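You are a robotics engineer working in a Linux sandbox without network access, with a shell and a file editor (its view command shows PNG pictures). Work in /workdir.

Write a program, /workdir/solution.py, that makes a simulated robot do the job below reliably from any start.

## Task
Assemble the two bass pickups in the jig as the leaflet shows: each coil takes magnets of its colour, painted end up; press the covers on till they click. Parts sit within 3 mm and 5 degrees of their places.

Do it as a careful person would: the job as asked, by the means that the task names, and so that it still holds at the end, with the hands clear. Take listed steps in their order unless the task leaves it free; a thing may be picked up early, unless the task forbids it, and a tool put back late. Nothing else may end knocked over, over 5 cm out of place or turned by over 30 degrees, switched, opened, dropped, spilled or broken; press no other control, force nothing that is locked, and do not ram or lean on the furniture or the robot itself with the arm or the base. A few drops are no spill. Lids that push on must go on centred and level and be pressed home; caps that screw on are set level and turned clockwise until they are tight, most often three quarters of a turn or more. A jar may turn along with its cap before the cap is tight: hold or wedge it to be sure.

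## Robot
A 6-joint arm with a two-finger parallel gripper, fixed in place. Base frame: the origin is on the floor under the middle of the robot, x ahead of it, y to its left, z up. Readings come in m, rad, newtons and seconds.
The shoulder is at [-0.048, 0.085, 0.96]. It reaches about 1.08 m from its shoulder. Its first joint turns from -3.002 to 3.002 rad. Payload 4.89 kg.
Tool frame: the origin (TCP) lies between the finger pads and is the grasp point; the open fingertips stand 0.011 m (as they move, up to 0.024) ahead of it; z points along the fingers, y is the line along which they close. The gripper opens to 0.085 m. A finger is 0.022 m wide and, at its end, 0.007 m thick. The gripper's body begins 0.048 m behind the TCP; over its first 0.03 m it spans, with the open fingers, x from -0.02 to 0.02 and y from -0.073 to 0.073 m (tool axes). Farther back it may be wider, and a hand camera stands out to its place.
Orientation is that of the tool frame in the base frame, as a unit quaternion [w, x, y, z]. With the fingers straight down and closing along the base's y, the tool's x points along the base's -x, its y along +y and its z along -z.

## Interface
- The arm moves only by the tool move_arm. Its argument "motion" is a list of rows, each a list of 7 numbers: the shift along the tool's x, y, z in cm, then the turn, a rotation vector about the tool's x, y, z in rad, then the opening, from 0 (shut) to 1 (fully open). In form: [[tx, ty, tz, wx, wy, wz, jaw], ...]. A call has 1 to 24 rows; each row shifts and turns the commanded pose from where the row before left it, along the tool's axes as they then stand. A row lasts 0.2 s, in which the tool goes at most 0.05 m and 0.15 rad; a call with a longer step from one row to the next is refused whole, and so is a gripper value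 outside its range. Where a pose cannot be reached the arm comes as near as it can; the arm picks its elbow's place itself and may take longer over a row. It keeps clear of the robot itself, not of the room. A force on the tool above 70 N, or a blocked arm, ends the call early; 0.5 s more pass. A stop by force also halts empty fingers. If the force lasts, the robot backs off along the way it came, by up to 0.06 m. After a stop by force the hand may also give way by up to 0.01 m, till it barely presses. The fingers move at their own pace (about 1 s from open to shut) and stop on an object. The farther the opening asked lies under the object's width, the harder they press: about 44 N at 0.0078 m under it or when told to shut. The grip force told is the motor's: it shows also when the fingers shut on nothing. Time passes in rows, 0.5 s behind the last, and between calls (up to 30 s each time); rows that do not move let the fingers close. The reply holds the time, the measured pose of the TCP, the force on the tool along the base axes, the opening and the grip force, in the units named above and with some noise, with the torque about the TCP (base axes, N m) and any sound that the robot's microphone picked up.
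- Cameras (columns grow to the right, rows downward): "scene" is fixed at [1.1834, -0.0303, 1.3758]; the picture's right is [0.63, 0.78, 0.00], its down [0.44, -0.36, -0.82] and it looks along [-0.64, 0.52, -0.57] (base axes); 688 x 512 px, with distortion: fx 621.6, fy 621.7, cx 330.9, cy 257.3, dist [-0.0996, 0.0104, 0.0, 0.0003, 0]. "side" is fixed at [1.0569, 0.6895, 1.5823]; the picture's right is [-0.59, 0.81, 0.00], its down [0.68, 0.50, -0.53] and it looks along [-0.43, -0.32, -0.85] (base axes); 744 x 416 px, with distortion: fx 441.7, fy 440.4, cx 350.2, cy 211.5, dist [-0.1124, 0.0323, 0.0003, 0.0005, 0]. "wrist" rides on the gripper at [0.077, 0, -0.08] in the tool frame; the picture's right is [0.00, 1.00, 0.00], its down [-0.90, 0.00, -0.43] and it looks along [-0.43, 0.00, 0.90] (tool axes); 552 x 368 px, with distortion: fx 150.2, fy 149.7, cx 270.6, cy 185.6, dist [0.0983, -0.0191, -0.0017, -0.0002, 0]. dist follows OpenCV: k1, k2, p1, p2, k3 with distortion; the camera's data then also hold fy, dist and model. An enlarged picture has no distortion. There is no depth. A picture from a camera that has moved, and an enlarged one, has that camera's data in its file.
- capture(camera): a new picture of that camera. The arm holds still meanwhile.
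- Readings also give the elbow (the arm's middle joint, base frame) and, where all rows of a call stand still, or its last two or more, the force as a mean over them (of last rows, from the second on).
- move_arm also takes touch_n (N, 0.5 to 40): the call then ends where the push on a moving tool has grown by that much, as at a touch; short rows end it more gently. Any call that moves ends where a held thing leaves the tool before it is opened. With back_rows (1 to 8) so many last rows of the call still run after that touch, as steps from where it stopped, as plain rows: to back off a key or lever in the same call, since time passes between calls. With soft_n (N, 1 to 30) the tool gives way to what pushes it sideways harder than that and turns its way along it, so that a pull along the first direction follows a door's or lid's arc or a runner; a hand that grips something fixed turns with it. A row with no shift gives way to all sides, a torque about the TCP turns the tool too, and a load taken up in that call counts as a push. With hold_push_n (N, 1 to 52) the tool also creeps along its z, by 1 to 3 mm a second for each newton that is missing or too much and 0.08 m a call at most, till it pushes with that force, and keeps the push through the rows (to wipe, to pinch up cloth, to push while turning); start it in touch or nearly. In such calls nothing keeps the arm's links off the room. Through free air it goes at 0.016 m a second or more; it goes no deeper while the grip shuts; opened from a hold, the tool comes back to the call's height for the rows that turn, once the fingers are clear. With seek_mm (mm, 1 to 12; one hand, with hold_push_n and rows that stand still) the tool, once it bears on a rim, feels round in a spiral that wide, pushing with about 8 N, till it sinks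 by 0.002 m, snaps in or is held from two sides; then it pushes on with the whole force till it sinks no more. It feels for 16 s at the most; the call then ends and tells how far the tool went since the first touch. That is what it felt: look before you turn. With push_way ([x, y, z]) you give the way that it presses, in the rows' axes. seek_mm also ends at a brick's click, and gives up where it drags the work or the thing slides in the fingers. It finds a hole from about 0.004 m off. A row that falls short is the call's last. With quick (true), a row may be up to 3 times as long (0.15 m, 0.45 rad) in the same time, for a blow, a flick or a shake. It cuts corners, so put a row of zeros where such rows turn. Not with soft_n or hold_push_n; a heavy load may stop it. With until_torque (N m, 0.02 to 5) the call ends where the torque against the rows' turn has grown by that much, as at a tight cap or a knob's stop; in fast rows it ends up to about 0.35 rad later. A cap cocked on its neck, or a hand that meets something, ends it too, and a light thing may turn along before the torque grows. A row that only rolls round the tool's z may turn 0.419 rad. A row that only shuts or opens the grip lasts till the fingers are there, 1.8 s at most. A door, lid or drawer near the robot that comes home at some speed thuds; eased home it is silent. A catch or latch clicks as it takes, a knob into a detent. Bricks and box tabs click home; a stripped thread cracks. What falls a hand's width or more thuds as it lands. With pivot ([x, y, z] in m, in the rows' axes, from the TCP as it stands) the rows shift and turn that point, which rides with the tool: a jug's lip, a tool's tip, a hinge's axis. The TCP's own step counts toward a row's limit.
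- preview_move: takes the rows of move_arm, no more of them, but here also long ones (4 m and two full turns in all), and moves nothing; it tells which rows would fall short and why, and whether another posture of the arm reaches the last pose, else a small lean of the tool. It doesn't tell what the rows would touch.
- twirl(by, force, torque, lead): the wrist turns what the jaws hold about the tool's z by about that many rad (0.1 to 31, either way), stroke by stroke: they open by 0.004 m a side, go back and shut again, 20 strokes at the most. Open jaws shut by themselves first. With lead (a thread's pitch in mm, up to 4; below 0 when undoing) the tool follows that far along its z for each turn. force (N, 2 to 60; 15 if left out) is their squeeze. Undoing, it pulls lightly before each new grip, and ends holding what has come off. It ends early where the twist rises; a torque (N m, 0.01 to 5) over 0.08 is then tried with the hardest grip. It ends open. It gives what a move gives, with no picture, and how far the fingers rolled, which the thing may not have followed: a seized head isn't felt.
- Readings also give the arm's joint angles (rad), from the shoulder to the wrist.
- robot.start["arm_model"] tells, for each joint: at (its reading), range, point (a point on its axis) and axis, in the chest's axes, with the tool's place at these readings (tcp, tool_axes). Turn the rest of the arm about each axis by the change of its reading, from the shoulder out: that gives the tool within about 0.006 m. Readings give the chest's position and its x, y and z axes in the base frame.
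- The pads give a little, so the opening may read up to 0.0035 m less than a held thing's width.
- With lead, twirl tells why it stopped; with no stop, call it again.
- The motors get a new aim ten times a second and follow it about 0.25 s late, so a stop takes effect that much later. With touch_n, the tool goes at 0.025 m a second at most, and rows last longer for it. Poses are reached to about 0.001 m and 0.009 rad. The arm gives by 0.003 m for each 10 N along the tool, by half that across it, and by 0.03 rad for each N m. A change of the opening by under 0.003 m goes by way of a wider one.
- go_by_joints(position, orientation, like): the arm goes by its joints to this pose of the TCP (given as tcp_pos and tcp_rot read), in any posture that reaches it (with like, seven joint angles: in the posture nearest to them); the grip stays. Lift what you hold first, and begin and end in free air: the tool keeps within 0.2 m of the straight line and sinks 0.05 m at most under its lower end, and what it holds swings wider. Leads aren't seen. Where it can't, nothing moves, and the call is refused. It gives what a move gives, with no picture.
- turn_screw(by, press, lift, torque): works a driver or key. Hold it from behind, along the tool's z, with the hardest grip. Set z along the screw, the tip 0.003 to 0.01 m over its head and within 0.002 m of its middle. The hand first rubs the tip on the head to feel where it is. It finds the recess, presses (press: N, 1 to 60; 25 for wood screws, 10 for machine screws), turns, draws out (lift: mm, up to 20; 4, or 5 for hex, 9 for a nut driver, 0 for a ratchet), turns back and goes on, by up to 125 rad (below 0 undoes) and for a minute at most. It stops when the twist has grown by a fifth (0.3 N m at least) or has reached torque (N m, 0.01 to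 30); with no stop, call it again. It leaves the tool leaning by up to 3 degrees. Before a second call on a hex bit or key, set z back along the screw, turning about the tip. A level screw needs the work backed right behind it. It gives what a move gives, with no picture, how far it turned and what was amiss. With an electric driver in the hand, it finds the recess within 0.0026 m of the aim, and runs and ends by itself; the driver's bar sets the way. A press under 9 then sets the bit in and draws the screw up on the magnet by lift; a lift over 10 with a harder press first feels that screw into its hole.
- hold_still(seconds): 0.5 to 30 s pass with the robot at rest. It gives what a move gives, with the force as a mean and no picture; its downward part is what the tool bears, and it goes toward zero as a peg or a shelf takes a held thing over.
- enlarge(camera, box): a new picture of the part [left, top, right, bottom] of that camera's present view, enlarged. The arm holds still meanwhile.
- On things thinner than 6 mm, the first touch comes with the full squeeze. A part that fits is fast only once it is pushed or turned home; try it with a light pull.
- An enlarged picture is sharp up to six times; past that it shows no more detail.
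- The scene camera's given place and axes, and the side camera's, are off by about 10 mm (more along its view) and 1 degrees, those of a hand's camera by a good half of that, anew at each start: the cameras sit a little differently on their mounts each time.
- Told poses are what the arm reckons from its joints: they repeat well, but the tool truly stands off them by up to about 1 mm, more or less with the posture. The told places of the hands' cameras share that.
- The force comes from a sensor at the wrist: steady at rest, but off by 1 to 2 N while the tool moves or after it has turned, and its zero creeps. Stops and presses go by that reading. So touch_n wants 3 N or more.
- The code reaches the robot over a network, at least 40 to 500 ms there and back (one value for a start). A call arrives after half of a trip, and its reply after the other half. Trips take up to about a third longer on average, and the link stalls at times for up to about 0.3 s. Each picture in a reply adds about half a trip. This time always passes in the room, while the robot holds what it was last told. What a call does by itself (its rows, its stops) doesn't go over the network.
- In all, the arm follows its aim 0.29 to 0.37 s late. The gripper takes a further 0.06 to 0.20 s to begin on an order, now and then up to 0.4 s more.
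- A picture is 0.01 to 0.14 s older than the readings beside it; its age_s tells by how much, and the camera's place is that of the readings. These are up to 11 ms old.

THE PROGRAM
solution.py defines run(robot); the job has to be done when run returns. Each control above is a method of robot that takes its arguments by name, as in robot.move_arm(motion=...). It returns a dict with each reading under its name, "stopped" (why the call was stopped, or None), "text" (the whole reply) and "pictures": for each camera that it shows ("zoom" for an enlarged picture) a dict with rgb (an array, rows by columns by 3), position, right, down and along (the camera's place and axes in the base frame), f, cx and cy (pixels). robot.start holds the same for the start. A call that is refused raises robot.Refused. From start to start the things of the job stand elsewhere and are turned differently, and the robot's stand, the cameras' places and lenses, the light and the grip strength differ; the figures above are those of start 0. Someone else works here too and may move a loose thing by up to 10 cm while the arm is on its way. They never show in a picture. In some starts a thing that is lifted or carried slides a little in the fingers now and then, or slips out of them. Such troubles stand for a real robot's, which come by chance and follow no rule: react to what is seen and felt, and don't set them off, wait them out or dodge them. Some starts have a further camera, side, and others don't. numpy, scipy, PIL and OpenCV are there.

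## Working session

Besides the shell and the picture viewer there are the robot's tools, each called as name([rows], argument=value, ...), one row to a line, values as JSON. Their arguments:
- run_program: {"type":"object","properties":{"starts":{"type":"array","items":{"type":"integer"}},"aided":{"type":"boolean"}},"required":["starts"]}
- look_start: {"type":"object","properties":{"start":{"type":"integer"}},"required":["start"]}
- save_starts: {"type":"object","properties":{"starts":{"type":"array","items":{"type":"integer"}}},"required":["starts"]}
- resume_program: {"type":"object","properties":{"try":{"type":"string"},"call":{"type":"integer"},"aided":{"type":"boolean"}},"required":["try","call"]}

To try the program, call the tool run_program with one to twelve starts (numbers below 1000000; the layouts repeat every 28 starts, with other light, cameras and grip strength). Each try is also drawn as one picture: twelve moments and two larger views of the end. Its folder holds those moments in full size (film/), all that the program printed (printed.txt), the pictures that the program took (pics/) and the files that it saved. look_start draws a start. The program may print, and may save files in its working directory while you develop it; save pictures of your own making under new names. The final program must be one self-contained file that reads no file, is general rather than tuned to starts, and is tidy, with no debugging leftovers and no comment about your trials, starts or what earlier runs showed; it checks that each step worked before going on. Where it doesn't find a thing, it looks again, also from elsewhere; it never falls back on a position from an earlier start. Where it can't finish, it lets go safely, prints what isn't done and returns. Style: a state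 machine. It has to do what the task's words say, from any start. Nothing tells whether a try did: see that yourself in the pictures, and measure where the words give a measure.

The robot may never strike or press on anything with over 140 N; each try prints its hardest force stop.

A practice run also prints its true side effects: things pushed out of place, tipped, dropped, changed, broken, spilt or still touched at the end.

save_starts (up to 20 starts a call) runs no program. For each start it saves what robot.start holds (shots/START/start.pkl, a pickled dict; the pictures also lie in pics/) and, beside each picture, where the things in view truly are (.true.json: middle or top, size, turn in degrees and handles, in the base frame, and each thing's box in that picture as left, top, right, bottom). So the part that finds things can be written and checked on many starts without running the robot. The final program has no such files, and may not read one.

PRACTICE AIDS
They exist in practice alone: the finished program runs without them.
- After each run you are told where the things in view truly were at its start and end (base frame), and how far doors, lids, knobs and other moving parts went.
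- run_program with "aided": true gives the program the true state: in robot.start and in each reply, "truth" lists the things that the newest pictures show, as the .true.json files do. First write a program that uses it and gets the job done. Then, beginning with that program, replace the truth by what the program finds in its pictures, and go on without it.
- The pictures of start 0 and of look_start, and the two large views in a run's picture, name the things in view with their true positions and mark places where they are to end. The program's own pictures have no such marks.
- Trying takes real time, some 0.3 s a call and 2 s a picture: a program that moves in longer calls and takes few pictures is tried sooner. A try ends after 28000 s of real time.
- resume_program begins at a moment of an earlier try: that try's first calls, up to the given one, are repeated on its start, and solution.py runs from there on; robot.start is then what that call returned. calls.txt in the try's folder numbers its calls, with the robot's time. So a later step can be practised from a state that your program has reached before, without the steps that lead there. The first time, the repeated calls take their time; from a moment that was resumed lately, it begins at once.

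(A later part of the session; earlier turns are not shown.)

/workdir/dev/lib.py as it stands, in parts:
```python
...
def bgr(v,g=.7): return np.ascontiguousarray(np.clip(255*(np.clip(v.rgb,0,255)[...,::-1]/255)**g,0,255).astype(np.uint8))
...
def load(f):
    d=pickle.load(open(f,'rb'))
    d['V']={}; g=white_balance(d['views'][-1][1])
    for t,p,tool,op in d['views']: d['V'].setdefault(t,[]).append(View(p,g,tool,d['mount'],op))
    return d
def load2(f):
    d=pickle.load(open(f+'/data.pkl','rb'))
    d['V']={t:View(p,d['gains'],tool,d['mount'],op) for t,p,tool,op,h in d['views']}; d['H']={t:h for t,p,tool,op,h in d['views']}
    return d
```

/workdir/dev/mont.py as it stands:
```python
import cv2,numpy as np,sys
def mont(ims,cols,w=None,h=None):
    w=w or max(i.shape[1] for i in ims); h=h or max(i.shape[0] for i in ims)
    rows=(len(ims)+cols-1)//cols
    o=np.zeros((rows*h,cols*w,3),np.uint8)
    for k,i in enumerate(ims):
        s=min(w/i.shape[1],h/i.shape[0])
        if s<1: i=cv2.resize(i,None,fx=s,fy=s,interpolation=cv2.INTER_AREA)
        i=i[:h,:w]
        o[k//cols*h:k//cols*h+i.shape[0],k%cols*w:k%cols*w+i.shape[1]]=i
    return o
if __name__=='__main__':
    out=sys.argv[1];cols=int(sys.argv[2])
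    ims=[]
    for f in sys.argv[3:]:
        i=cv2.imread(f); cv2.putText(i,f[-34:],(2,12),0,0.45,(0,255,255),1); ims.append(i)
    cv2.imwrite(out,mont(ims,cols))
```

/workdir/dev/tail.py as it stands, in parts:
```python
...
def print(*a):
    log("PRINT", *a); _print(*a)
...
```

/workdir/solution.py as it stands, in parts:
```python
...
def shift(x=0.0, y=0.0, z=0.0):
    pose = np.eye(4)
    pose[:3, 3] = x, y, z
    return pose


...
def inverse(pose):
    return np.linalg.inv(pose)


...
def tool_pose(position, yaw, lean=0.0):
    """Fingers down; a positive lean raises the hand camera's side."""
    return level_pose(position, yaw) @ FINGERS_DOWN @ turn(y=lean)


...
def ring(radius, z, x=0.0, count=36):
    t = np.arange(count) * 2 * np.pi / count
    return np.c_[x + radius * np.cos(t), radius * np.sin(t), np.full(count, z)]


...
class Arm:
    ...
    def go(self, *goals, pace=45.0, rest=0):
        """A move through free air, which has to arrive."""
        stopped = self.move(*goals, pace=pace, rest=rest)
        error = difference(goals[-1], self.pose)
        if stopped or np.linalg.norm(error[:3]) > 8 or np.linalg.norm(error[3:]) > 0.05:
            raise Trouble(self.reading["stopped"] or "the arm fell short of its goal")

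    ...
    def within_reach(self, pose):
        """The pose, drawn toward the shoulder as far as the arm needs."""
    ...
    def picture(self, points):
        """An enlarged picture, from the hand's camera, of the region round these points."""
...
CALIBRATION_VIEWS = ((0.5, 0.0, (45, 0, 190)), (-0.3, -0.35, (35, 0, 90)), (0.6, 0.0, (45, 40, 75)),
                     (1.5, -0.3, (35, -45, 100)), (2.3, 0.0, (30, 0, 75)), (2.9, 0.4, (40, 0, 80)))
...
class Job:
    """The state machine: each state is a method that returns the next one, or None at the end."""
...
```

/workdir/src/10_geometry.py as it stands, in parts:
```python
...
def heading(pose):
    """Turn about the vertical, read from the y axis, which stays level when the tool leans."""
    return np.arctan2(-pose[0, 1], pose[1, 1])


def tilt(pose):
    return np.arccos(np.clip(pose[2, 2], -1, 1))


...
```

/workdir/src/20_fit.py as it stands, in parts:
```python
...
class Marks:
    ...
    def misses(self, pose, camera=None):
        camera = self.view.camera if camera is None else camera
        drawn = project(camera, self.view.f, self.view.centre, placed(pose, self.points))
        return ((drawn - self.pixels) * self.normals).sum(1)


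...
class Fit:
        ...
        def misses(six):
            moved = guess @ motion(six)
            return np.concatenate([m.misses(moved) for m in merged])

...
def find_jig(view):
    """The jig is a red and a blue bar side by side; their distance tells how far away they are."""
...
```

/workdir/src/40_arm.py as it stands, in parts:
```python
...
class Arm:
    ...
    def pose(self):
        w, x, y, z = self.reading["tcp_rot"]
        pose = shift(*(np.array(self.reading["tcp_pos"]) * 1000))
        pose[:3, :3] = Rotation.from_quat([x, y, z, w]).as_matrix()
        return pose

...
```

```bash
cd /workdir && cat src/50_plan.py src/60_job.py dev/tail.py dev/lib.py; cat runs/009_start0/log.txt | head -80
```

```text
# ---------------------------------------------------------------- planning grasps

CAMERA_BOX = ((45, 105), (-25, 25), (-115, -58))
APPROACH_OPENING = {"coil": 33.0, "magnet": 20.0, "cover": 37.0}
TIP_HEIGHT = {"coil": 5.0, "magnet": 10.5, "cover": 5.0}
HOVER = 36.0


def hand_points(opening):
    """Points spread over the gripper and its camera, most densely at the fingertips."""
    points = []
    for block in hand_boxes(opening) + [CAMERA_BOX]:
        spacing = 4 if max(block[2]) > 0 else 16
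        points.append(box(*(np.linspace(a, b, int(abs(b - a) / spacing) + 2) for a, b in block[:2]), block[2][1:]))
        points.append(box(*block[:2], np.linspace(*block[2], 6)))
    return np.vstack(points)


def gap_to(part, points):
    """Distance from the nearest of the points to a part."""
    local = placed(inverse(part.pose), points) - (0, 0, HEIGHT[part.kind] / 2)
    if part.kind == "magnet":
        local = np.c_[np.hypot(local[:, 0], local[:, 1]), np.zeros(len(local)), local[:, 2]]
    beyond = np.abs(local) - np.array([LENGTH[part.kind], WIDTH[part.kind], HEIGHT[part.kind]]) / 2
    return (np.linalg.norm(np.maximum(beyond, 0), axis=1) + np.minimum(beyond.max(1), 0)).min()


def crowding(points, terrain, others):
    """A cost for how near these points of the hand come to other parts and to the terrain."""
    sunk = np.clip(terrain.under(points) + terrain.table - points[:, 2] + 2, 0, 10) * (terrain.under(points) > 0)
    low = points[:, 2] < terrain.table + 25
    near = [part for part in others if np.linalg.norm(points[::20] - part.middle, axis=1).min() < 90]
    return (5 * sunk[low].max(initial=0) + 10 * sunk.mean()
            + sum(max(10 - gap_to(part, points), 0) ** 3 / 5 for part in near))


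def grasp_pose(part, yaw, lean=0.0, along=0.0):
    """Tool pose that holds an upright part; yaw is counted from the part's own x axis."""
    tips = part.pose @ tool_pose((along, 0, TIP_HEIGHT[part.kind] + 2 * abs(lean)), yaw, lean)
    return tips @ shift(x=np.clip(12 * lean, -4, 4), z=-tip_depth(GRIP_WIDTH[part.kind]))


def plan_grasp(part, reach, terrain, others):
    """The reachable grasp with the most room round the hand, leaning no more than it must."""
    hand = hand_points(APPROACH_OPENING[part.kind])
    if part.kind == "magnet":
        choices = [(yaw, 0.0) for yaw in np.arange(36) * np.pi / 18]
    else:
        choices = [(yaw, along) for yaw in (0, np.pi) for along in (0, -10, 10, -20, 20, -30, 30)]
    best, least = None, np.inf
    for lean in sorted(np.radians(np.arange(-20, 41, 4)), key=abs):
        for yaw, along in choices:
            tool = grasp_pose(part, yaw, lean, along)
            cost = 100 * abs(lean) + abs(along) + abs(reach.posture(tool)[2])
            if cost < least and reach.allows(tool, shift(z=60) @ tool):
                cost += crowding(placed(tool, hand), terrain, others)
                if cost < least:
                    best, least = tool, cost
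    if best is None:
        raise Trouble(f"the {part.name} is out of reach")
    return best, least


# ---------------------------------------------------------------- the job

@dataclass(eq=False)
class Step:
    """One part to be fitted; place is its pose on the seat of the jig."""
    kind: str
    colour: str
    seat: str
    place: np.ndarray
    done: bool = False
    tries: int = 0


def leaflet_steps():
    steps = [Step("coil", seat, seat, np.eye(4)) for seat in COLOURS]
    steps += [Step("magnet", seat, seat, shift(x, 0, 0)) for seat in COLOURS for x in HOLES_X]
    return steps + [Step("cover", COVER_OF[seat], seat, shift(z=2)) for seat in COLOURS]


# Heading and lean of the tool, and where the jig then lies in the tool frame.
CALIBRATION_VIEWS = ((0.5, 0.0, (45, 0, 190)), (-0.3, -0.35, (35, 0, 90)), (0.6, 0.0, (45, 40, 75)),
                     (1.5, -0.3, (35, -45, 100)), (2.3, 0.0, (30, 0, 75)), (2.9, 0.4, (40, 0, 80)))
SURVEY_SPOTS = ((170, 60), (170, -130), (10, -130), (-150, -130), (-150, 60), (10, 60))
CARRY_HEIGHT = 50.0
SQUEEZE = 7.0


class Job:
    """The state machine: each state is a method that returns the next one, or None at the end."""

    def __init__(self, robot):
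        self.robot = robot
        self.arm = Arm(robot)
        self.steps = leaflet_steps()
        self.jig = self.terrain = None
        self.loose = []
        self.step = self.part = self.tool = self.held = None

    def run(self):
        state = self.locate_jig
        while state is not None:
            try:
                state = state()
            except (Trouble, self.robot.Refused) as trouble:
                print(f"{state.__name__}: {trouble}")
                state = None

    @property
    def table(self):
        return self.jig[2, 3] - SEAT_HEIGHT

    def place_of(self, step):
        return self.jig @ shift(y=SEAT_Y[step.seat]) @ step.place

    def others(self):
        fitted = [Part(step.kind, step.colour, self.place_of(step)) for step in self.steps if step.done]
        return [part for part in self.loose if part is not self.part] + fitted

    def travel(self, goal, rest=1):
        """Up, across above everything low, and down to the goal."""
        arm = self.arm
        lowest = hand_points(arm.opening)
        if self.held is not None:
            lowest = np.vstack([lowest, placed(self.held, bulk(self.part.kind))])
        ends = [shift(z=max(self.table + CARRY_HEIGHT - placed(pose, lowest)[:, 2].min(), 0)) @ pose
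                for pose in (arm.aim, goal)]
        arm.go(*ends, goal, rest=rest, pace=45 if self.held is None else 25)

    def locate_jig(self):
        picture = self.robot.start["pictures"]["scene"]
        self.jig = find_jig(View(picture, white_balance(picture))).pose
        return self.calibrate

    def calibrate(self):
        arm = self.arm
        sightings = []
        for yaw, lean, offset in CALIBRATION_VIEWS:
            pose = arm.within_reach(tool_pose(self.jig[:3, 3], yaw, lean) @ inverse(shift(*offset)))
            arm.go(shift(z=max(pose[2, 3] - arm.aim[2, 3], 0)) @ arm.aim, pose, rest=2)
            if arm.gains is None:
                arm.picture(self.jig[:3, 3] + ring(200, 0))
            sighting = find_jig(arm.picture(self.jig[:3, 3] + ring(82 if sightings else 115, 0)))
            if sighting is not None:
                sightings.append(sighting)
                self.jig = sighting.pose
        arm.mount, self.jig, scatter = calibrate(arm.mount, sightings)
        log("cal", len(sightings), self.jig[:3, 3], heading(self.jig) * 1000, scatter, arm.mount[:3, 3])
        return self.survey

    def survey(self):
        arm = self.arm
        views = []
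        for spot in SURVEY_SPOTS:
            centre = placed(self.jig, (*spot, -SEAT_HEIGHT))
            self.travel(arm.within_reach(tool_pose(centre, heading(self.jig) + np.pi / 2) @ shift(-52, 0, -200)))
            views.append(arm.picture(placed(self.jig @ shift(*spot), box((-190, 190), (-135, 135), (-SEAT_HEIGHT,)))))
        centre = self.jig[:3, 3]
        found = [find_long_part(views, kind, colour, centre, 380, self.table) for kind, colour in KIT if kind != "magnet"]
        found = [part for part in found if part is not None]
        terrain = Terrain(views, self.jig, found)
        found += [magnet for colour in COLOURS for magnet in find_magnets(views, colour, centre, 400, terrain)]
        self.terrain = Terrain(views, self.jig, found)
        self.loose = found
        log("survey", [(p.name, p.middle, round(p.support, 2), p.upright) for p in found])
        return self.choose

    def choose(self):
        self.step = next((step for step in self.steps if not step.done), None)
        if self.step is None:
            return self.finish
        options = []
        for self.part in self.loose:
            if (self.part.kind, self.part.colour) == (self.step.kind, self.step.colour):
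                options.append((*plan_grasp(self.part, self.arm.reach, self.terrain, self.others()), self.part))
        self.tool, cost, self.part = min(options, key=lambda option: option[1])
        log("choose", self.part.name, self.part.middle, "cost", cost, "yaw", heading(self.tool), "lean", np.degrees(np.pi - tilt(self.tool)))
        return self.examine

    def examine(self):
        arm, part = self.arm, self.part
        arm.opening = APPROACH_OPENING[part.kind]
        side = np.sign(placed(inverse(self.tool), self.jig[:3, 3])[1])
        views = []
        for pose, margin in ((shift(z=HOVER + 60) @ self.tool @ shift(y=35 * side), 40), (shift(z=HOVER) @ self.tool, 8)):
            self.travel(arm.within_reach(pose), rest=2)
            views.append(arm.picture(np.vstack([part.points + offset for offset in ring(margin, 0, count=8)])))
        found = find_parts(views, part.kind, part.colour, part.middle, 20, self.terrain)
        seen = found[0]
        log("examine", seen.middle, seen.middle - part.middle, "foot", seen.pose[2, 3] - self.table, "tilt", tilt(seen.pose), seen.support)
        flat = level_pose(seen.pose[:3, 3], heading(seen.pose))
        if abs(flat[2, 3] - self.table) < 1.5:
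            flat[2, 3] = self.table
        part.pose = fit(contours(part.kind, part.colour), flat, views[1:], (2, 2, 0.2, 0, 0, 0.05), (1.5, 0.7, 0.4)).pose
        self.tool = plan_grasp(part, arm.reach, self.terrain, self.others())[0]
        return self.grasp

    def grasp(self):
        arm, part = self.arm, self.part
        arm.go(shift(z=HOVER) @ self.tool, shift(z=18) @ self.tool)
        if arm.feel(self.tool, 8, pace=5):
            raise Trouble("the fingers met something on their way down")
        arm.grip(GRIP_WIDTH[part.kind] - SQUEEZE)
        log("grasp", arm.width, arm.reading["grip_force"], arm.force)
        self.held = inverse(arm.pose) @ part.pose
        log(" held", self.held[:3, 3])
        self.held[1, 3] = 0
        return self.carry

    def tool_for(self, place):
        """The tool pose that brings the held part to its place, the fingers across the coil."""
        held = self.held
        if self.part.kind == "magnet":
            held = held @ turn(z=heading(inverse(held)))
        tools = [place @ turn(z=yaw) @ inverse(held) for yaw in (0, np.pi)]
        tools = [tool for tool in tools if self.arm.reach.allows(tool, shift(z=45) @ tool)]
        return min(tools, key=lambda tool: abs(self.arm.reach.yaw(tool) - self.arm.reach.yaw(self.arm.aim)))

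    def carry(self):
        arm, part = self.arm, self.part
        place = self.place_of(self.step)
        self.travel(shift(z=26) @ self.tool_for(place), rest=2)
        pose = arm.pose @ self.held
        view = arm.picture(np.vstack([placed(pose, bulk(part.kind)) + offset for offset in ring(6, 0, count=8)]))
        slack = (0.5, 0.5, 0.5, 0.02, 0.02, 0) if part.kind == "magnet" else (2, 1, 2, 0.03, 0.05, 0.02)
        found = fit(contours(part.kind, part.colour), pose, [view], slack, (2, 1, 0.5))
        seen = inverse(arm.pose) @ found.pose
        log(" inhand", seen[:3, 3] - self.held[:3, 3], self.held[:3, :3] @ difference(self.held, seen)[3:] * 57.3, found.support, arm.width)
        show(view, found)
        if part.kind != "magnet":
            self.held = seen
        return self.insert

    def insert(self):
        arm, part = self.arm, self.part
        place = self.place_of(self.step)
        tool = self.tool_for(place)
        rim = {"coil": PIN_HEIGHT, "magnet": 15.5, "cover": 13.5}[part.kind]
        ends = placed(self.held, [(x, 0, 0) for x in ((0,) if part.kind == "magnet" else (-45, 45))])
        arm.settle(shift(z=rim + 2) @ tool, ends)
        log(" settled", (placed(arm.pose, ends) - placed(tool, ends)).ravel(), arm.force)
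        touched = arm.feel(shift(z=7 + 11 * np.sin(tilt(tool)) if part.kind == "magnet" else -2) @ tool, 6, pace=1.5)
        log(" down", touched, (placed(arm.pose, ends) - placed(tool, ends)).ravel(), arm.force, arm.reading.get("sound"))
        if part.kind != "magnet":
            for push in (10, 20):
                arm.send([arm.row()] * 4, hold_push_n=push)
                log(" push", push, (placed(arm.pose, ends) - placed(tool, ends)).ravel(), arm.force, arm.reading["stopped"])
        arm.grip(GRIP_WIDTH[part.kind] + 8)
        self.held = None
        self.loose.remove(part)
        self.step.done = True
        self.inspect()
        top = place @ shift(z=HEIGHT[part.kind])
        yaw = heading(place) + (np.pi if abs(wrapped(heading(tool) - heading(place))) > 1.5 else 0)
        arm.grip(0.5 if part.kind != "cover" else 13)
        goal = tool_pose(top[:3, 3] + UP * tip_depth(arm.opening), yaw)
        arm.go(shift(z=11) @ goal)
        log(" free", arm.force)
        arm.feel(shift(z=-3) @ goal, 5, pace=1.5)
        log(" touch", arm.pose[2, 3] - goal[2, 3], arm.force)
        for push in (8, 20) if part.kind != "cover" else (10, 20, 30, 45):
            arm.send([arm.row()] * 5, hold_push_n=push)
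            log(" press", push, arm.pose[2, 3] - goal[2, 3], arm.force, arm.reading["stopped"])
        self.inspect()
        return self.choose

    def inspect(self):
        arm, part = self.arm, self.part
        place = self.place_of(self.step)
        arm.move(shift(z=30) @ arm.aim, rest=2)
        view = arm.picture(np.vstack([placed(place, bulk(part.kind)) + offset for offset in ring(10, 0, count=8)]))
        shape = contours(part.kind, part.colour)
        found = fit(shape[:1] if part.kind != "coil" else shape, place, [view], (0.05, 0.2, 5, 0, 0, 0) if part.kind == "magnet" else (1, 1, 3, .05, .05, .02))
        log(" inspect", difference(place, found.pose) * [1, 1, 1, 57.3, 57.3, 57.3], found.support)
        show(view, found)

    def finish(self):
        self.arm.go(shift(z=100) @ self.arm.aim)


def run(robot):
    Job(robot).run()


# ---- development only
import pickle as _pk, traceback as _tb
np.set_printoptions(precision=2, suppress=True, linewidth=250, legacy='1.25')
_views = []; _job = [None]; _n = [0]; _out = open('log.txt', 'w'); _calls = [0]
def log(*a):
    _out.write(f"[{_calls[0]}] " + " ".join(f"{x:.2f}" if isinstance(x, float) else str(x) for x in a) + "\n"); _out.flush()
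_print = print
def print(*a):
    log("PRINT", *a); _print(*a)
def show(view, found):
    im = np.ascontiguousarray(np.clip(255 * (np.clip(view.rgb, 0, 255)[..., ::-1] / 255) ** .7, 0, 255).astype(np.uint8))
    im[cv2.Canny(view.hidden * 255, 1, 1) > 0] = (255, 0, 255)
    for m in found.marks:
        if m.view is view:
            for p, e in zip(m.pixels, m.misses(found.pose)):
                cv2.circle(im, tuple(int(v) for v in p.round()), 1, (0, 255, 0) if abs(e) < 1 else (0, 255, 255), -1)
    _n[0] += 1; cv2.imwrite(f"dbg_{_calls[0]:03d}_{_n[0]}.jpg", im)
_pic = Arm.picture
def _picture(self, points):
    v = _pic(self, points)
    _views.append((_calls[0], dict(rgb=np.clip(v.rgb / self.gains + .5, 0, 255).astype(np.uint8), f=v.f, cx=v.centre[0] + .5, cy=v.centre[1] + .5, position=[0, 0, 0], right=[1, 0, 0], down=[0, 1, 0], along=[0, 0, 1]), v.tool, v.opening, None if _job[0].held is None else _job[0].held.copy()))
    return v
Arm.picture = _picture
class _Spy:
    def __init__(s, r): s._r = r
    def __getattr__(s, k):
        f = getattr(s._r, k)
        if k in ('start', 'Refused'): return f
        def g(**kw):
            _calls[0] += 1
            r = f(**kw)
            extra = {a: b for a, b in r.items() if a not in ('text', 'clock', 'tcp_pos', 'tcp_rot', 'force', 'wrist_torque', 'gripper_width', 'grip_force', 'joint angles', 'elbow', 'chest position', 'chest axes', 'truth', 'pictures') and not a.startswith('joints allow') and b and 'as much as was asked' not in str(b)}
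            if extra: log("   >>", extra)
            return r
        return g
def run(robot):
    job = _job[0] = Job(_Spy(robot))
    try: job.run()
    except Exception: print(_tb.format_exc())
    _pk.dump(dict(jig=job.jig, mount=job.arm.mount, gains=job.arm.gains, views=_views), open('data.pkl', 'wb'))
import glob,sys,pickle,json,numpy as np
np.set_printoptions(precision=2,suppress=True,linewidth=170)
for f in sorted(glob.glob('/workdir/src/[0-9]*.py')): exec(compile(open(f).read(),f,'exec'))
sys.path.insert(0,'/workdir/dev')
from mont import mont
def bgr(v,g=.7): return np.ascontiguousarray(np.clip(255*(np.clip(v.rgb,0,255)[...,::-1]/255)**g,0,255).astype(np.uint8))
def truth(i):
    return [t for t in json.load(open(f'/workdir/shots/{i%28}/pics/000_scene.true.json'))['things'] if t['name'].split()[-1] in('coil','magnet','cover')]
def load(f):
    d=pickle.load(open(f,'rb'))
    d['V']={}; g=white_balance(d['views'][-1][1])
    for t,p,tool,op in d['views']: d['V'].setdefault(t,[]).append(View(p,g,tool,d['mount'],op))
    return d
def load2(f):
    d=pickle.load(open(f+'/data.pkl','rb'))
    d['V']={t:View(p,d['gains'],tool,d['mount'],op) for t,p,tool,op,h in d['views']}; d['H']={t:h for t,p,tool,op,h in d['views']}
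    return d
[1]    >> {'mean force': [0.2, -0.38, 0.17]}
[4]    >> {'mean force': [0.13, 0.35, 0.92]}
[6]    >> {'mean force': [0.06, -0.55, -0.19]}
[8]    >> {'mean force': [0.6, -1.01, 0.07]}
[10]    >> {'mean force': [0.87, -1.97, -0.36]}
[12]    >> {'mean force': [1.02, -2.02, -0.63]}
[13] cal 6 [665.73 504.43 758.07] -8.44 0.22 [ 73.58   8.28 -80.03]
[14]    >> {'mean force': [0.96, -1.43, -0.25]}
[16]    >> {'mean force': [0.72, -1.63, -0.65]}
[18]    >> {'mean force': [0.17, -1.39, -0.3]}
[20]    >> {'mean force': [0.32, -1.12, -0.61]}
[22]    >> {'mean force': [0.51, -1.29, -0.23]}
[24]    >> {'mean force': [0.63, -1.42, 0.05]}
[25] survey [('blue coil', array([519.34, 614.86, 746.7 ]), 0.86, True), ('cream cover', array([522.57, 299.85, 746.68]), 0.7, True), ('black cover', array([490.89, 405.58, 747.11]), 1.0, True), ('blue magnet', array([738.58, 657.83, 748.43]), 0.78, True), ('blue magnet', array([561.95, 529.32, 748.29]), 0.74, True), ('blue magnet', array([756.4 , 332.2 , 748.47]), 0.72, True), ('red magnet', array([747.99, 616.73, 748.9 ]), 0.73, True), ('red magnet', array([879.56, 449.02, 748.05]), 0.85, True), ('red magnet', array([579.79, 339.56, 748.84]), 0.91, True), ('red magnet', array([600.53, 625.22, 749.22]), 0.91, True)]
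[25] choose blue coil [519.34 614.86 746.7 ] cost 7.19 yaw 3.09 lean 0.31
[26]    >> {'mean force': [1.37, -2.08, -0.46]}
[28]    >> {'mean force': [0.98, -1.94, -0.58]}
[29] examine [519.49 614.26 746.79] [ 0.15 -0.6   0.09] foot -0.03 tilt 0.01 0.87
[32]    >> {'mean force': [-0.42, 0.03, 0.08]}
[32] grasp 20.70 34.40 [-0.3  0.1  0.1]
[32]  held [-0.06  0.31 28.82]
[33]    >> {'mean force': [-0.23, 0.06, -0.87]}
[34]  inhand [ 0.18 -0.41 -0.04] [-0.01 -0.14  0.36] [0.66 1.   0.96 1.   1.   1.  ] 20.70
[35]  settled [ 0.2   0.11 10.18  0.2   0.22 10.42] [-0.4  0.2 -0.7]
[36]  down True [-0.    0.01  0.98 -0.    0.12  1.22] [0.4 0.  1.2] None
[37]    >> {'mean force': [-1.42, -1.32, 7.92]}
[37]  push 10 [0.1  0.11 0.88 0.1  0.22 1.12] [-1.3 -1.3  7.6] None
[38]    >> {'mean force': [-3.96, -3.45, 16.98]}
[38]  push 20 [0.21 0.11 1.06 0.22 0.22 0.94] [-3.6 -3.2 18.8] None
[39]    >> {'mean force': [-0.09, -0.46, 0.15]}
[40]    >> {'mean force': [0.02, -0.39, -0.43]}
[41]  inspect [ 0.13  0.21  0.98  0.07  0.14 -0.09] [0.61 1.   1.   1.   1.   1.  ]
[42]    >> {'mean force': [0.14, -0.25, -0.72]}
[43]  free [-0.3 -0.5 -0.6]
[44]  touch 1.78 [0.5 0.5 1.1]
[45]    >> {'mean force': [-1.32, -0.83, 6.77]}
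[45]  press 8 1.78 [-1.9 -0.9  8. ] None
[46]    >> {'mean force': [-4.04, -2.99, 18.03]}
[46]  press 20 1.78 [-4.5 -3.2 19.5] None
[47]    >> {'mean force': [-0.14, 0.3, -0.12]}
[48]  inspect [ 0.11  0.21  0.65  0.06 -0.09 -0.02] [0.65 1.   0.   0.   1.   1.  ]
[48] PRINT Traceback (most recent call last):
  File "solution.py", line 1122, in run
    try: job.run()
         ~~~~~~~^^
  File "solution.py", line 904, in run
    state = state()
  File "solution.py", line 976, in choose
    self.tool, cost, self.part = min(options, key=lambda option: option[1])
                                 ~~~^^^^^^^^^^^^^^^^^^^^^^^^^^^^^^^^^^^^^^^
ValueError: min() iterable argument is empty
```

```bash
cd /workdir && ls runs/009_start0 runs/009_start0/pics | head -80; cat dev/mont.py; cat > dev/t6.py <<'E'
exec(open('/workdir/dev/lib.py').read())
d=load2('runs/009_start0')
ks=sorted(d['V']); print(ks)
ims=[]
for k in ks[1:7]:
    v=d['V'][k]; s=find_jig(v)
    print(k,v.rgb.shape,v.f,s.pose[:3,3],heading(s.pose)*1000,tilt(s.pose)*1000,s.support)
    im=bgr(v)
    for p,e in zip(s.marks[0].pixels,s.marks[0].misses(d['jig'])):
        cv2.circle(im,tuple(int(x) for x in p.round()),1,(0,255,0) if abs(e)<.7 else (0,255,255) if e>0 else (255,0,255),-1)
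    cv2.imwrite(f'/tmp/c{k:02d}.png',im)
E
rm -f /tmp/c*.png; python dev/t6.py; python dev/mont.py /tmp/m.png 3 /tmp/c*.png
```

```text
runs/009_start0:
calls.txt
data.pkl
dbg_034_1.jpg
dbg_041_2.jpg
dbg_048_3.jpg
film
film.png
log.txt
pics
printed.txt
solution.py

runs/009_start0/pics:
000_scene.json
000_scene.png
000_side.json
000_side.png
000_wrist.json
000_wrist.png
002_zoom.json
002_zoom.png
003_zoom.json
003_zoom.png
006_zoom.json
006_zoom.png
008_zoom.json
008_zoom.png
011_zoom.json
011_zoom.png
013_zoom.json
013_zoom.png
016_zoom.json
016_zoom.png
018_zoom.json
018_zoom.png
021_zoom.json
021_zoom.png
023_zoom.json
023_zoom.png
026_zoom.json
026_zoom.png
028_zoom.json
028_zoom.png
031_zoom.json
031_zoom.png
034_zoom.json
034_zoom.png
036_zoom.json
036_zoom.png
043_zoom.json
043_zoom.png
052_zoom.json
052_zoom.png
061_zoom.json
061_zoom.png
import cv2,numpy as np,sys
def mont(ims,cols,w=None,h=None):
    w=w or max(i.shape[1] for i in ims); h=h or max(i.shape[0] for i in ims)
    rows=(len(ims)+cols-1)//cols
    o=np.zeros((rows*h,cols*w,3),np.uint8)
    for k,i in enumerate(ims):
        s=min(w/i.shape[1],h/i.shape[0])
        if s<1: i=cv2.resize(i,None,fx=s,fy=s,interpolation=cv2.INTER_AREA)
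        i=i[:h,:w]
        o[k//cols*h:k//cols*h+i.shape[0],k%cols*w:k%cols*w+i.shape[1]]=i
    return o
if __name__=='__main__':
    out=sys.argv[1];cols=int(sys.argv[2])
    ims=[]
    for f in sys.argv[3:]:
        i=cv2.imread(f); cv2.putText(i,f[-34:],(2,12),0,0.45,(0,255,255),1); ims.append(i)
    cv2.imwrite(out,mont(ims,cols))
[2, 3, 5, 7, 9, 11, 13, 15, 17, 19, 21, 23, 25, 27, 29, 34, 41, 48]
3 (372, 552, 3) 369.4 [665.49 504.41 757.76] -9.28239240719905 5.63325974091622 [1. 1.]
5 (372, 552, 3) 391.1 [665.65 504.46 757.93] -6.546544437260672 6.6667484099080445 [0.99 0.99]
7 (372, 552, 3) 319.3 [665.65 504.43 757.75] -8.862181265739071 6.654958602808309 [1. 1.]
9 (372, 552, 3) 397.7 [665.83 504.4  758.16] -9.433817816772603 4.201945866648027 [1. 1.]
11 (372, 552, 3) 343.3 [665.9  504.58 757.88] -8.351846295012841 5.148506494665925 [1. 1.]
13 (372, 552, 3) 350.2 [665.78 504.22 758.25] -9.348153774829278 7.769899813991723 [1. 1.]
```

View /tmp/m.png

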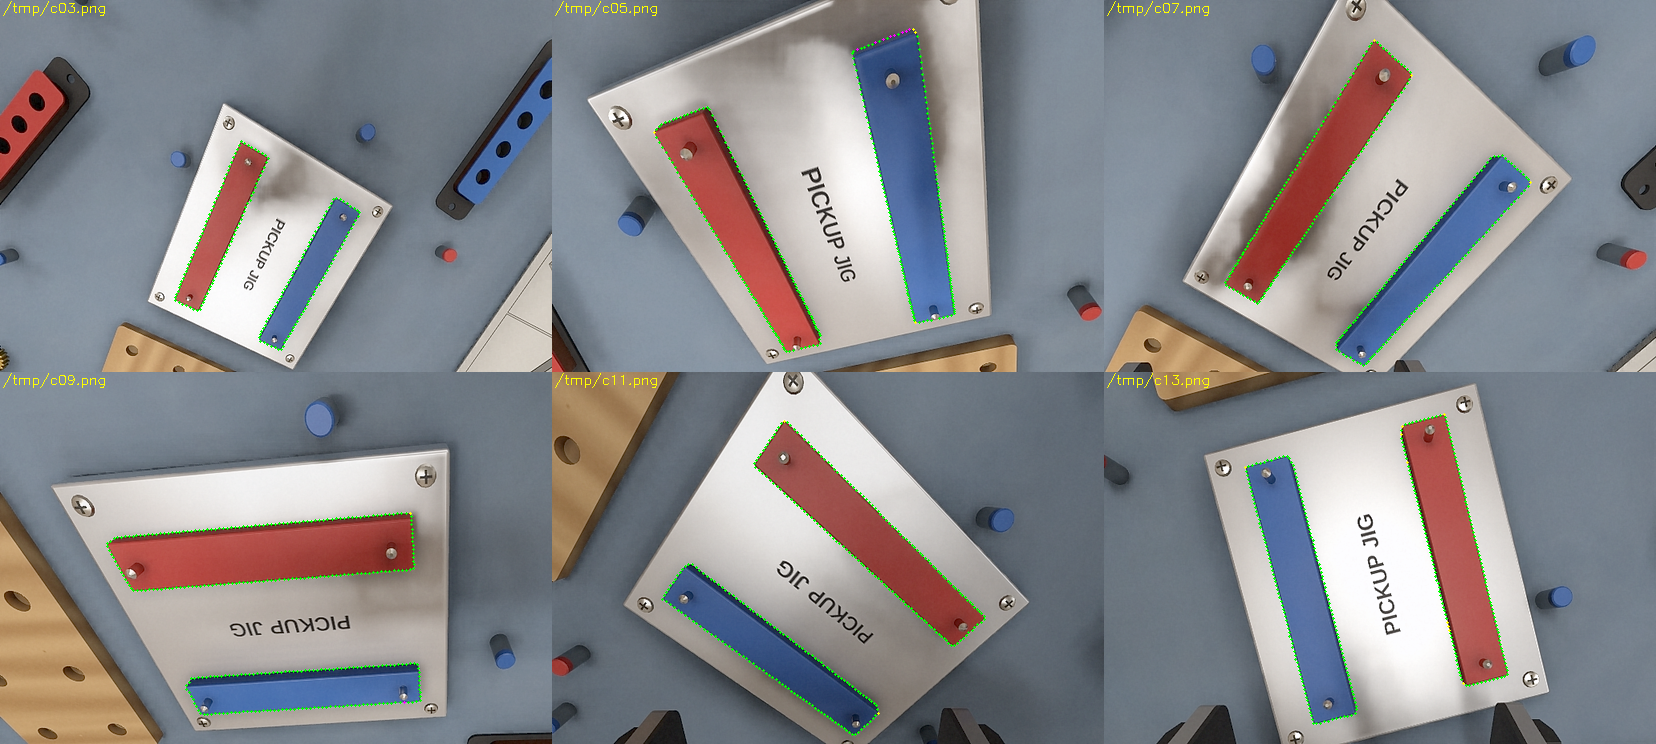

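```bash
cd /workdir && cat > dev/t7.py <<'E'
exec(open('/workdir/dev/lib.py').read())
import copy
sets=[]
d=load2('runs/009_start0'); ks=sorted(d['V'])
sets.append((0,d['mount'],[d['V'][k] for k in ks[1:7]],[d['V'][k] for k in ks[7:13]]))
for n in (28,44,49,55,22,6,11,4,9,20):
    d=load(f'runs/007_start{n}/data.pkl'); sets.append((n,d['mount'],d['V']['cal'],d['V']['sur']))
out=[]
for n,mount,cal,sur in sets:
    S=[find_jig(v) for v in cal+sur]
    out.append((n,mount,[None if s is None else (s.pose,s.support,s.marks[0].points,s.marks[0].pixels,s.marks[0].normals,s.marks[0].view.tool,s.marks[0].view.f,s.marks[0].view.centre) for s in S],len(cal)))
    print('start',n,len(cal),len(sur))
    for s in S:
        if s is None: print('  none'); continue
        print('  ',s.pose[:3,3],Rotation.from_matrix(s.pose[:3,:3]).as_rotvec()*1000,s.support)
pickle.dump(out,open('/tmp/sight.pkl','wb'))
E
python dev/t7.py | head -70
```

```text
start 0 6 6
   [665.49 504.41 757.76] [-0.56 -5.61 -9.28] [1. 1.]
   [665.65 504.46 757.93] [ 1.4  -6.52 -6.55] [0.99 0.99]
   [665.65 504.43 757.75] [ 5.26 -4.08 -8.87] [1. 1.]
   [665.83 504.4  758.16] [ 3.63 -2.12 -9.44] [1. 1.]
   [665.9  504.58 757.88] [ 5.08  0.86 -8.35] [1. 1.]
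   [665.78 504.22 758.25] [ 7.22  2.87 -9.34] [1. 1.]
  none
  none
  none
  none
   [664.94 503.33 757.57] [ 2.47 -3.81 -8.25] [1. 1.]
   [664.74 504.82 758.15] [ 9.74 -2.43 -9.71] [0.99 1.  ]
start 28 5 6
   [665.98 504.67 776.48] [ 3.28  2.28 -4.06] [1.   0.95]
   [666.29 504.79 776.62] [ 6.9  -3.17 -5.29] [1.   0.86]
   [665.77 504.77 777.21] [ 8.    1.65 -3.23] [0.98 1.  ]
   [666.27 504.81 776.9 ] [ 5.89 -1.5  -2.91] [0.95 1.  ]
   [665.79 504.73 777.29] [-0.05  3.05 -4.88] [0.96 0.97]
  none
  none
  none
  none
   [666.74 504.02 775.15] [-17.77 -12.82  -6.09] [1.   0.92]
   [665.53 504.86 775.06] [-21.49   4.29  -3.72] [1. 1.]
start 44 5 6
   [664.79 454.63 761.37] [ 0.92  1.   -1.45] [0.99 0.9 ]
   [664.76 454.7  760.79] [ 5.58 -1.08 -1.45] [1.   0.96]
   [664.83 454.65 760.91] [ 7.59  0.27 -3.4 ] [1. 1.]
   [664.84 454.73 760.96] [-1.36  2.87 -1.12] [1. 1.]
   [664.62 454.69 761.05] [-3.47  5.42 -2.88] [0.99 0.99]
  none
  none
  none
  none
   [664.59 453.76 761.07] [ 1.62  1.11 -0.18] [1. 1.]
   [664.73 454.29 761.13] [ 5.91  2.47 -2.6 ] [1. 1.]
start 49 5 6
   [514.85 505.26 780.64] [6.2  4.17 2.29] [1.   0.92]
   [514.81 505.34 781.09] [ 5.85 -1.52  1.88] [0.99 0.8 ]
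   [514.73 505.37 781.19] [ 8.71 -0.62  2.21] [0.97 0.99]
   [515.09 505.39 780.81] [13.21 -1.4   2.66] [0.82 1.  ]
   [514.6  505.35 781.24] [ 0.26  3.98 -0.43] [0.99 0.87]
  none
  none
  none
  none
   [515.9  505.22 780.02] [-20.7  -12.82   1.62] [0.99 0.91]
   [514.43 505.26 779.53] [-23.36   6.44  -0.32] [1.   0.93]
start 55 5 6
   [565.58 505.48 767.61] [ 4.42 -7.55  8.36] [1. 1.]
   [564.59 505.39 767.45] [-5.09 -3.    8.43] [1. 1.]
   [563.47 505.27 767.64] [12.88 -7.03  7.48] [1. 1.]
   [563.86 505.21 767.79] [15.3   4.46 10.24] [0.98 1.  ]
   [563.51 505.24 767.63] [8.18 3.04 8.52] [0.99 0.99]
  none
  none
  none
  none
   [564.9  507.16 766.41] [ -9.35 -12.37  10.26] [0.99 0.98]
   [564.64 505.76 765.97] [-16.54   2.19   9.3 ] [1. 1.]
start 22 5 6
   [664.81 554.75 753.11] [ 0.99 -0.94 -0.97] [1. 1.]
   [664.36 554.72 752.85] [ 0.62  3.16 -1.68] [1. 1.]
   [664.73 554.79 752.88] [ 4.44 -3.63 -2.6 ] [1. 1.]
   [664.89 554.72 753.15] [ 4.5   1.46 -1.48] [1. 1.]
   [664.88 554.73 753.29] [ 0.48  0.95 -0.32] [0.99 1.  ]
  none
  none
  none
```

```bash
cd /workdir && cat build.sh; cat > dev/collect2.py <<'E'

def _cal(self):
    arm = self.arm
    views = list(CALIBRATION_VIEWS) + [(1.57,0,(50,80,150)),(1.57,0,(50,-80,150)),(0,0,(50,70,110)),(0,0,(50,-70,110)),(0,0.4,(50,0,110)),(0,0,(20,0,75)),(0,0,(110,0,110)),(-1,0,(40,0,90)),(-1.2,-0.4,(40,0,90)), (3.14,0,(20,0,75))]
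    for yaw, lean, offset in views:
        pose = arm.within_reach(tool_pose(self.jig[:3, 3], yaw, lean) @ inverse(shift(*offset)))
        arm.go(shift(z=max(pose[2, 3] - arm.aim[2, 3], 0)) @ arm.aim, pose, rest=2)
        if arm.gains is None:
            arm.picture(self.jig[:3, 3] + ring(200, 0))
            self.jig = find_jig(arm.picture(self.jig[:3, 3] + ring(115, 0))).pose
        else:
            arm.picture(self.jig[:3, 3] + ring(90, 0))
Job.calibrate = _cal
E
sed -i "s/'truth', 'pictures')/'truth', 'pictures', 'mean force')/" dev/tail.py
cat src/[0-9]*.py dev/tail.py dev/collect2.py > solution.py
```

```text
cat src/[0-9]*.py dev/tail.py > solution.py; cd /tmp && python -c "import ast;ast.parse(open(\"/workdir/solution.py\").read())"
```

run_program(starts=[0,4,49,55])

```text
start 0: the program ran to its end; ended at 58 s after 34 calls; force stops 0; side effects: none; picture: runs/010_start0/film.png
truly, at the start (base frame, m): red pickup coil middle [0.671, 0.325, 0.748], turned 157.0 degrees; red pole magnet middle [0.747, 0.618, 0.75], turned 152.0 degrees; red pole magnet middle [0.879, 0.451, 0.75], turned -27.0 degrees; red pole magnet middle [0.58, 0.339, 0.75], turned 134.0 degrees; red pole magnet middle [0.6, 0.625, 0.75], turned 160.0 degrees; blue pickup coil middle [0.519, 0.614, 0.748], turned 177.0 degrees; blue pole magnet middle [0.634, 0.427, 0.75], turned -19.0 degrees; blue pole magnet middle [0.562, 0.529, 0.75], turned 76.0 degrees; blue pole magnet middle [0.737, 0.659, 0.75], turned -38.0 degrees; blue pole magnet middle [0.757, 0.333, 0.75], turned 64.0 degrees; black pickup cover middle [0.49, 0.405, 0.748], turned -180.0 degrees; cream pickup cover middle [0.523, 0.3, 0.748], turned 6.0 degrees
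truly, at the end (base frame, m): red pickup coil middle [0.671, 0.325, 0.748], turned 157.0 degrees; red pole magnet middle [0.747, 0.618, 0.75], turned 152.0 degrees; red pole magnet middle [0.879, 0.451, 0.75], turned -27.0 degrees; red pole magnet middle [0.58, 0.339, 0.75], turned 134.0 degrees; red pole magnet middle [0.6, 0.625, 0.75], turned 160.0 degrees; blue pickup coil middle [0.519, 0.614, 0.748], turned 177.0 degrees; blue pole magnet middle [0.634, 0.427, 0.75], turned -19.0 degrees; blue pole magnet middle [0.562, 0.529, 0.75], turned 76.0 degrees; blue pole magnet middle [0.737, 0.659, 0.75], turned -38.0 degrees; blue pole magnet middle [0.757, 0.333, 0.75], turned 64.0 degrees; black pickup cover middle [0.49, 0.405, 0.748], turned -180.0 degrees; cream pickup cover middle [0.523, 0.3, 0.748], turned 6.0 degrees; magnet rack middle [0.81, 0.505, 0.744], turned 0.0 degrees; spare gear wheel middle [0.855, 0.335, 0.744], turned 180.0 degrees; leaflet middle [0.672, 0.797, 0.873], turned 6.0 degrees; scrap tray middle [0.96, 0.535, 0.754], turned 0.0 degrees

start 4: the program ran to its end; ended at 59 s after 34 calls; force stops 0; side effects: none; picture: runs/010_start4/film.png
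truly, at the start (base frame, m): red pickup coil middle [0.522, 0.439, 0.748], turned 100.0 degrees; red pole magnet middle [0.737, 0.272, 0.75], turned 157.0 degrees; red pole magnet middle [0.699, 0.23, 0.75], turned 81.0 degrees; red pole magnet middle [0.726, 0.526, 0.75], turned -80.0 degrees; red pole magnet middle [0.695, 0.305, 0.75], turned 5.0 degrees; blue pickup coil middle [0.526, 0.217, 0.748], turned -168.0 degrees; blue pole magnet middle [0.835, 0.534, 0.75], turned -117.0 degrees; blue pole magnet middle [0.471, 0.529, 0.75], turned 145.0 degrees; blue pole magnet middle [0.573, 0.507, 0.75], turned 105.0 degrees; blue pole magnet middle [0.651, 0.238, 0.75], turned -67.0 degrees; black pickup cover middle [0.495, 0.286, 0.748], turned -1.0 degrees; cream pickup cover middle [0.769, 0.211, 0.748], turned -21.0 degrees
truly, at the end (base frame, m): red pickup coil middle [0.522, 0.439, 0.748], turned 100.0 degrees; red pole magnet middle [0.737, 0.272, 0.75], turned 157.0 degrees; red pole magnet middle [0.699, 0.23, 0.75], turned 81.0 degrees; red pole magnet middle [0.726, 0.526, 0.75], turned -80.0 degrees; red pole magnet middle [0.695, 0.305, 0.75], turned 5.0 degrees; blue pickup coil middle [0.526, 0.217, 0.748], turned -168.0 degrees; blue pole magnet middle [0.835, 0.534, 0.75], turned -117.0 degrees; blue pole magnet middle [0.471, 0.529, 0.75], turned 145.0 degrees; blue pole magnet middle [0.573, 0.507, 0.75], turned 105.0 degrees; blue pole magnet middle [0.651, 0.238, 0.75], turned -67.0 degrees; black pickup cover middle [0.495, 0.286, 0.748], turned -1.0 degrees; cream pickup cover middle [0.769, 0.211, 0.748], turned -21.0 degrees; magnet rack middle [0.81, 0.405, 0.744], turned 0.0 degrees; leaflet middle [0.661, 0.69, 0.873],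 turned 7.0 degrees; spare gear wheel middle [0.855, 0.235, 0.744], turned 180.0 degrees; scrap tray middle [0.96, 0.435, 0.754], turned 0.0 degrees

start 49: the program ran to its end; ended at 66 s after 34 calls; force stops 0; side effects: none; picture: runs/010_start49/film.png
truly, at the start (base frame, m): red pickup coil middle [0.509, 0.615, 0.748], turned 10.0 degrees; red pole magnet middle [0.466, 0.367, 0.75], turned -179.0 degrees; red pole magnet middle [0.37, 0.62, 0.75], turned 97.0 degrees; red pole magnet middle [0.547, 0.409, 0.75], turned 172.0 degrees; red pole magnet middle [0.711, 0.419, 0.75], turned -27.0 degrees; blue pickup coil middle [0.354, 0.404, 0.748], turned -144.0 degrees; blue pole magnet middle [0.598, 0.631, 0.75], turned -11.0 degrees; blue pole magnet middle [0.668, 0.484, 0.752], turned -90.0 degrees; blue pole magnet middle [0.515, 0.39, 0.75], turned -81.0 degrees; blue pole magnet middle [0.683, 0.611, 0.75], turned 57.0 degrees; black pickup cover middle [0.389, 0.542, 0.748], turned -83.0 degrees; cream pickup cover middle [0.606, 0.335, 0.748], turned -46.0 degrees; spare gear wheel middle [0.705, 0.335, 0.744], turned -180.0 degrees; thumb nut middle [0.829, 0.343, 0.818], turned 180.0 degrees; magnet rack middle [0.647, 0.506, 0.744], turned -2.0 degrees; stripped gear wheel middle [0.829, 0.343, 0.805], turned 180.0 degrees
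truly, at the end (base frame, m): red pickup coil middle [0.509, 0.615, 0.748], turned 10.0 degrees; red pole magnet middle [0.466, 0.367, 0.75], turned -179.0 degrees; red pole magnet middle [0.37, 0.62, 0.75], turned 97.0 degrees; red pole magnet middle [0.547, 0.409, 0.75], turned 172.0 degrees; red pole magnet middle [0.711, 0.419, 0.75], turned -27.0 degrees; blue pickup coil middle [0.354, 0.404, 0.748], turned -144.0 degrees; blue pole magnet middle [0.598, 0.631, 0.75], turned -11.0 degrees; blue pole magnet middle [0.668, 0.484, 0.752], turned -90.0 degrees; blue pole magnet middle [0.515, 0.39, 0.75], turned -81.0 degrees; blue pole magnet middle [0.683, 0.611, 0.75], turned 57.0 degrees; black pickup cover middle [0.389, 0.542, 0.748], turned -83.0 degrees; cream pickup cover middle [0.606, 0.335, 0.748], turned -46.0 degrees; magnet rack middle [0.647, 0.506, 0.744], turned -2.0 degrees; spare gear wheel middle [0.705, 0.335, 0.744], turned -180.0 degrees; leaflet middle [0.63, 0.774, 0.873], turned -5.0 degrees; scrap tray middle [0.81, 0.535, 0.754], turned 0.0 degrees

start 55: the program ran to its end; ended at 67 s after 34 calls; force stops 0; side effects: none; picture: runs/010_start55/film.png
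truly, at the start (base frame, m): red pickup coil middle [0.506, 0.364, 0.748], turned 85.0 degrees; red pole magnet middle [0.681, 0.326, 0.75], turned -9.0 degrees; red pole magnet middle [0.558, 0.289, 0.75], turned -130.0 degrees; red pole magnet middle [0.662, 0.434, 0.75], turned 64.0 degrees; red pole magnet middle [0.771, 0.424, 0.75], turned 14.0 degrees; blue pickup coil middle [0.445, 0.564, 0.748], turned 107.0 degrees; blue pole magnet middle [0.628, 0.416, 0.75], turned 81.0 degrees; blue pole magnet middle [0.642, 0.368, 0.75], turned 13.0 degrees; blue pole magnet middle [0.668, 0.655, 0.745], turned 26.0 degrees; blue pole magnet middle [0.581, 0.386, 0.75], turned -89.0 degrees; black pickup cover middle [0.388, 0.428, 0.748], turned 24.0 degrees; cream pickup cover middle [0.401, 0.288, 0.748], turned 50.0 degrees
truly, at the end (base frame, m): red pickup coil middle [0.506, 0.364, 0.748], turned 85.0 degrees; red pole magnet middle [0.681, 0.326, 0.75], turned -9.0 degrees; red pole magnet middle [0.558, 0.289, 0.75], turned -130.0 degrees; red pole magnet middle [0.662, 0.434, 0.75], turned 64.0 degrees; red pole magnet middle [0.771, 0.424, 0.75], turned 14.0 degrees; blue pickup coil middle [0.445, 0.564, 0.748], turned 107.0 degrees; blue pole magnet middle [0.628, 0.416, 0.75], turned 81.0 degrees; blue pole magnet middle [0.642, 0.368, 0.75], turned 13.0 degrees; blue pole magnet middle [0.668, 0.655, 0.745], turned 26.0 degrees; blue pole magnet middle [0.581, 0.386, 0.75], turned -89.0 degrees; black pickup cover middle [0.388, 0.428, 0.748], turned 24.0 degrees; cream pickup cover middle [0.401, 0.288, 0.748], turned 50.0 degrees; magnet rack middle [0.7, 0.56, 0.744], turned 25.0 degrees; spare gear wheel middle [0.755, 0.335, 0.744],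 turned -180.0 degrees; leaflet middle [0.588, 0.801, 0.873], turned -5.0 degrees; scrap tray middle [0.86, 0.535, 0.754], turned 0.0 degrees
```

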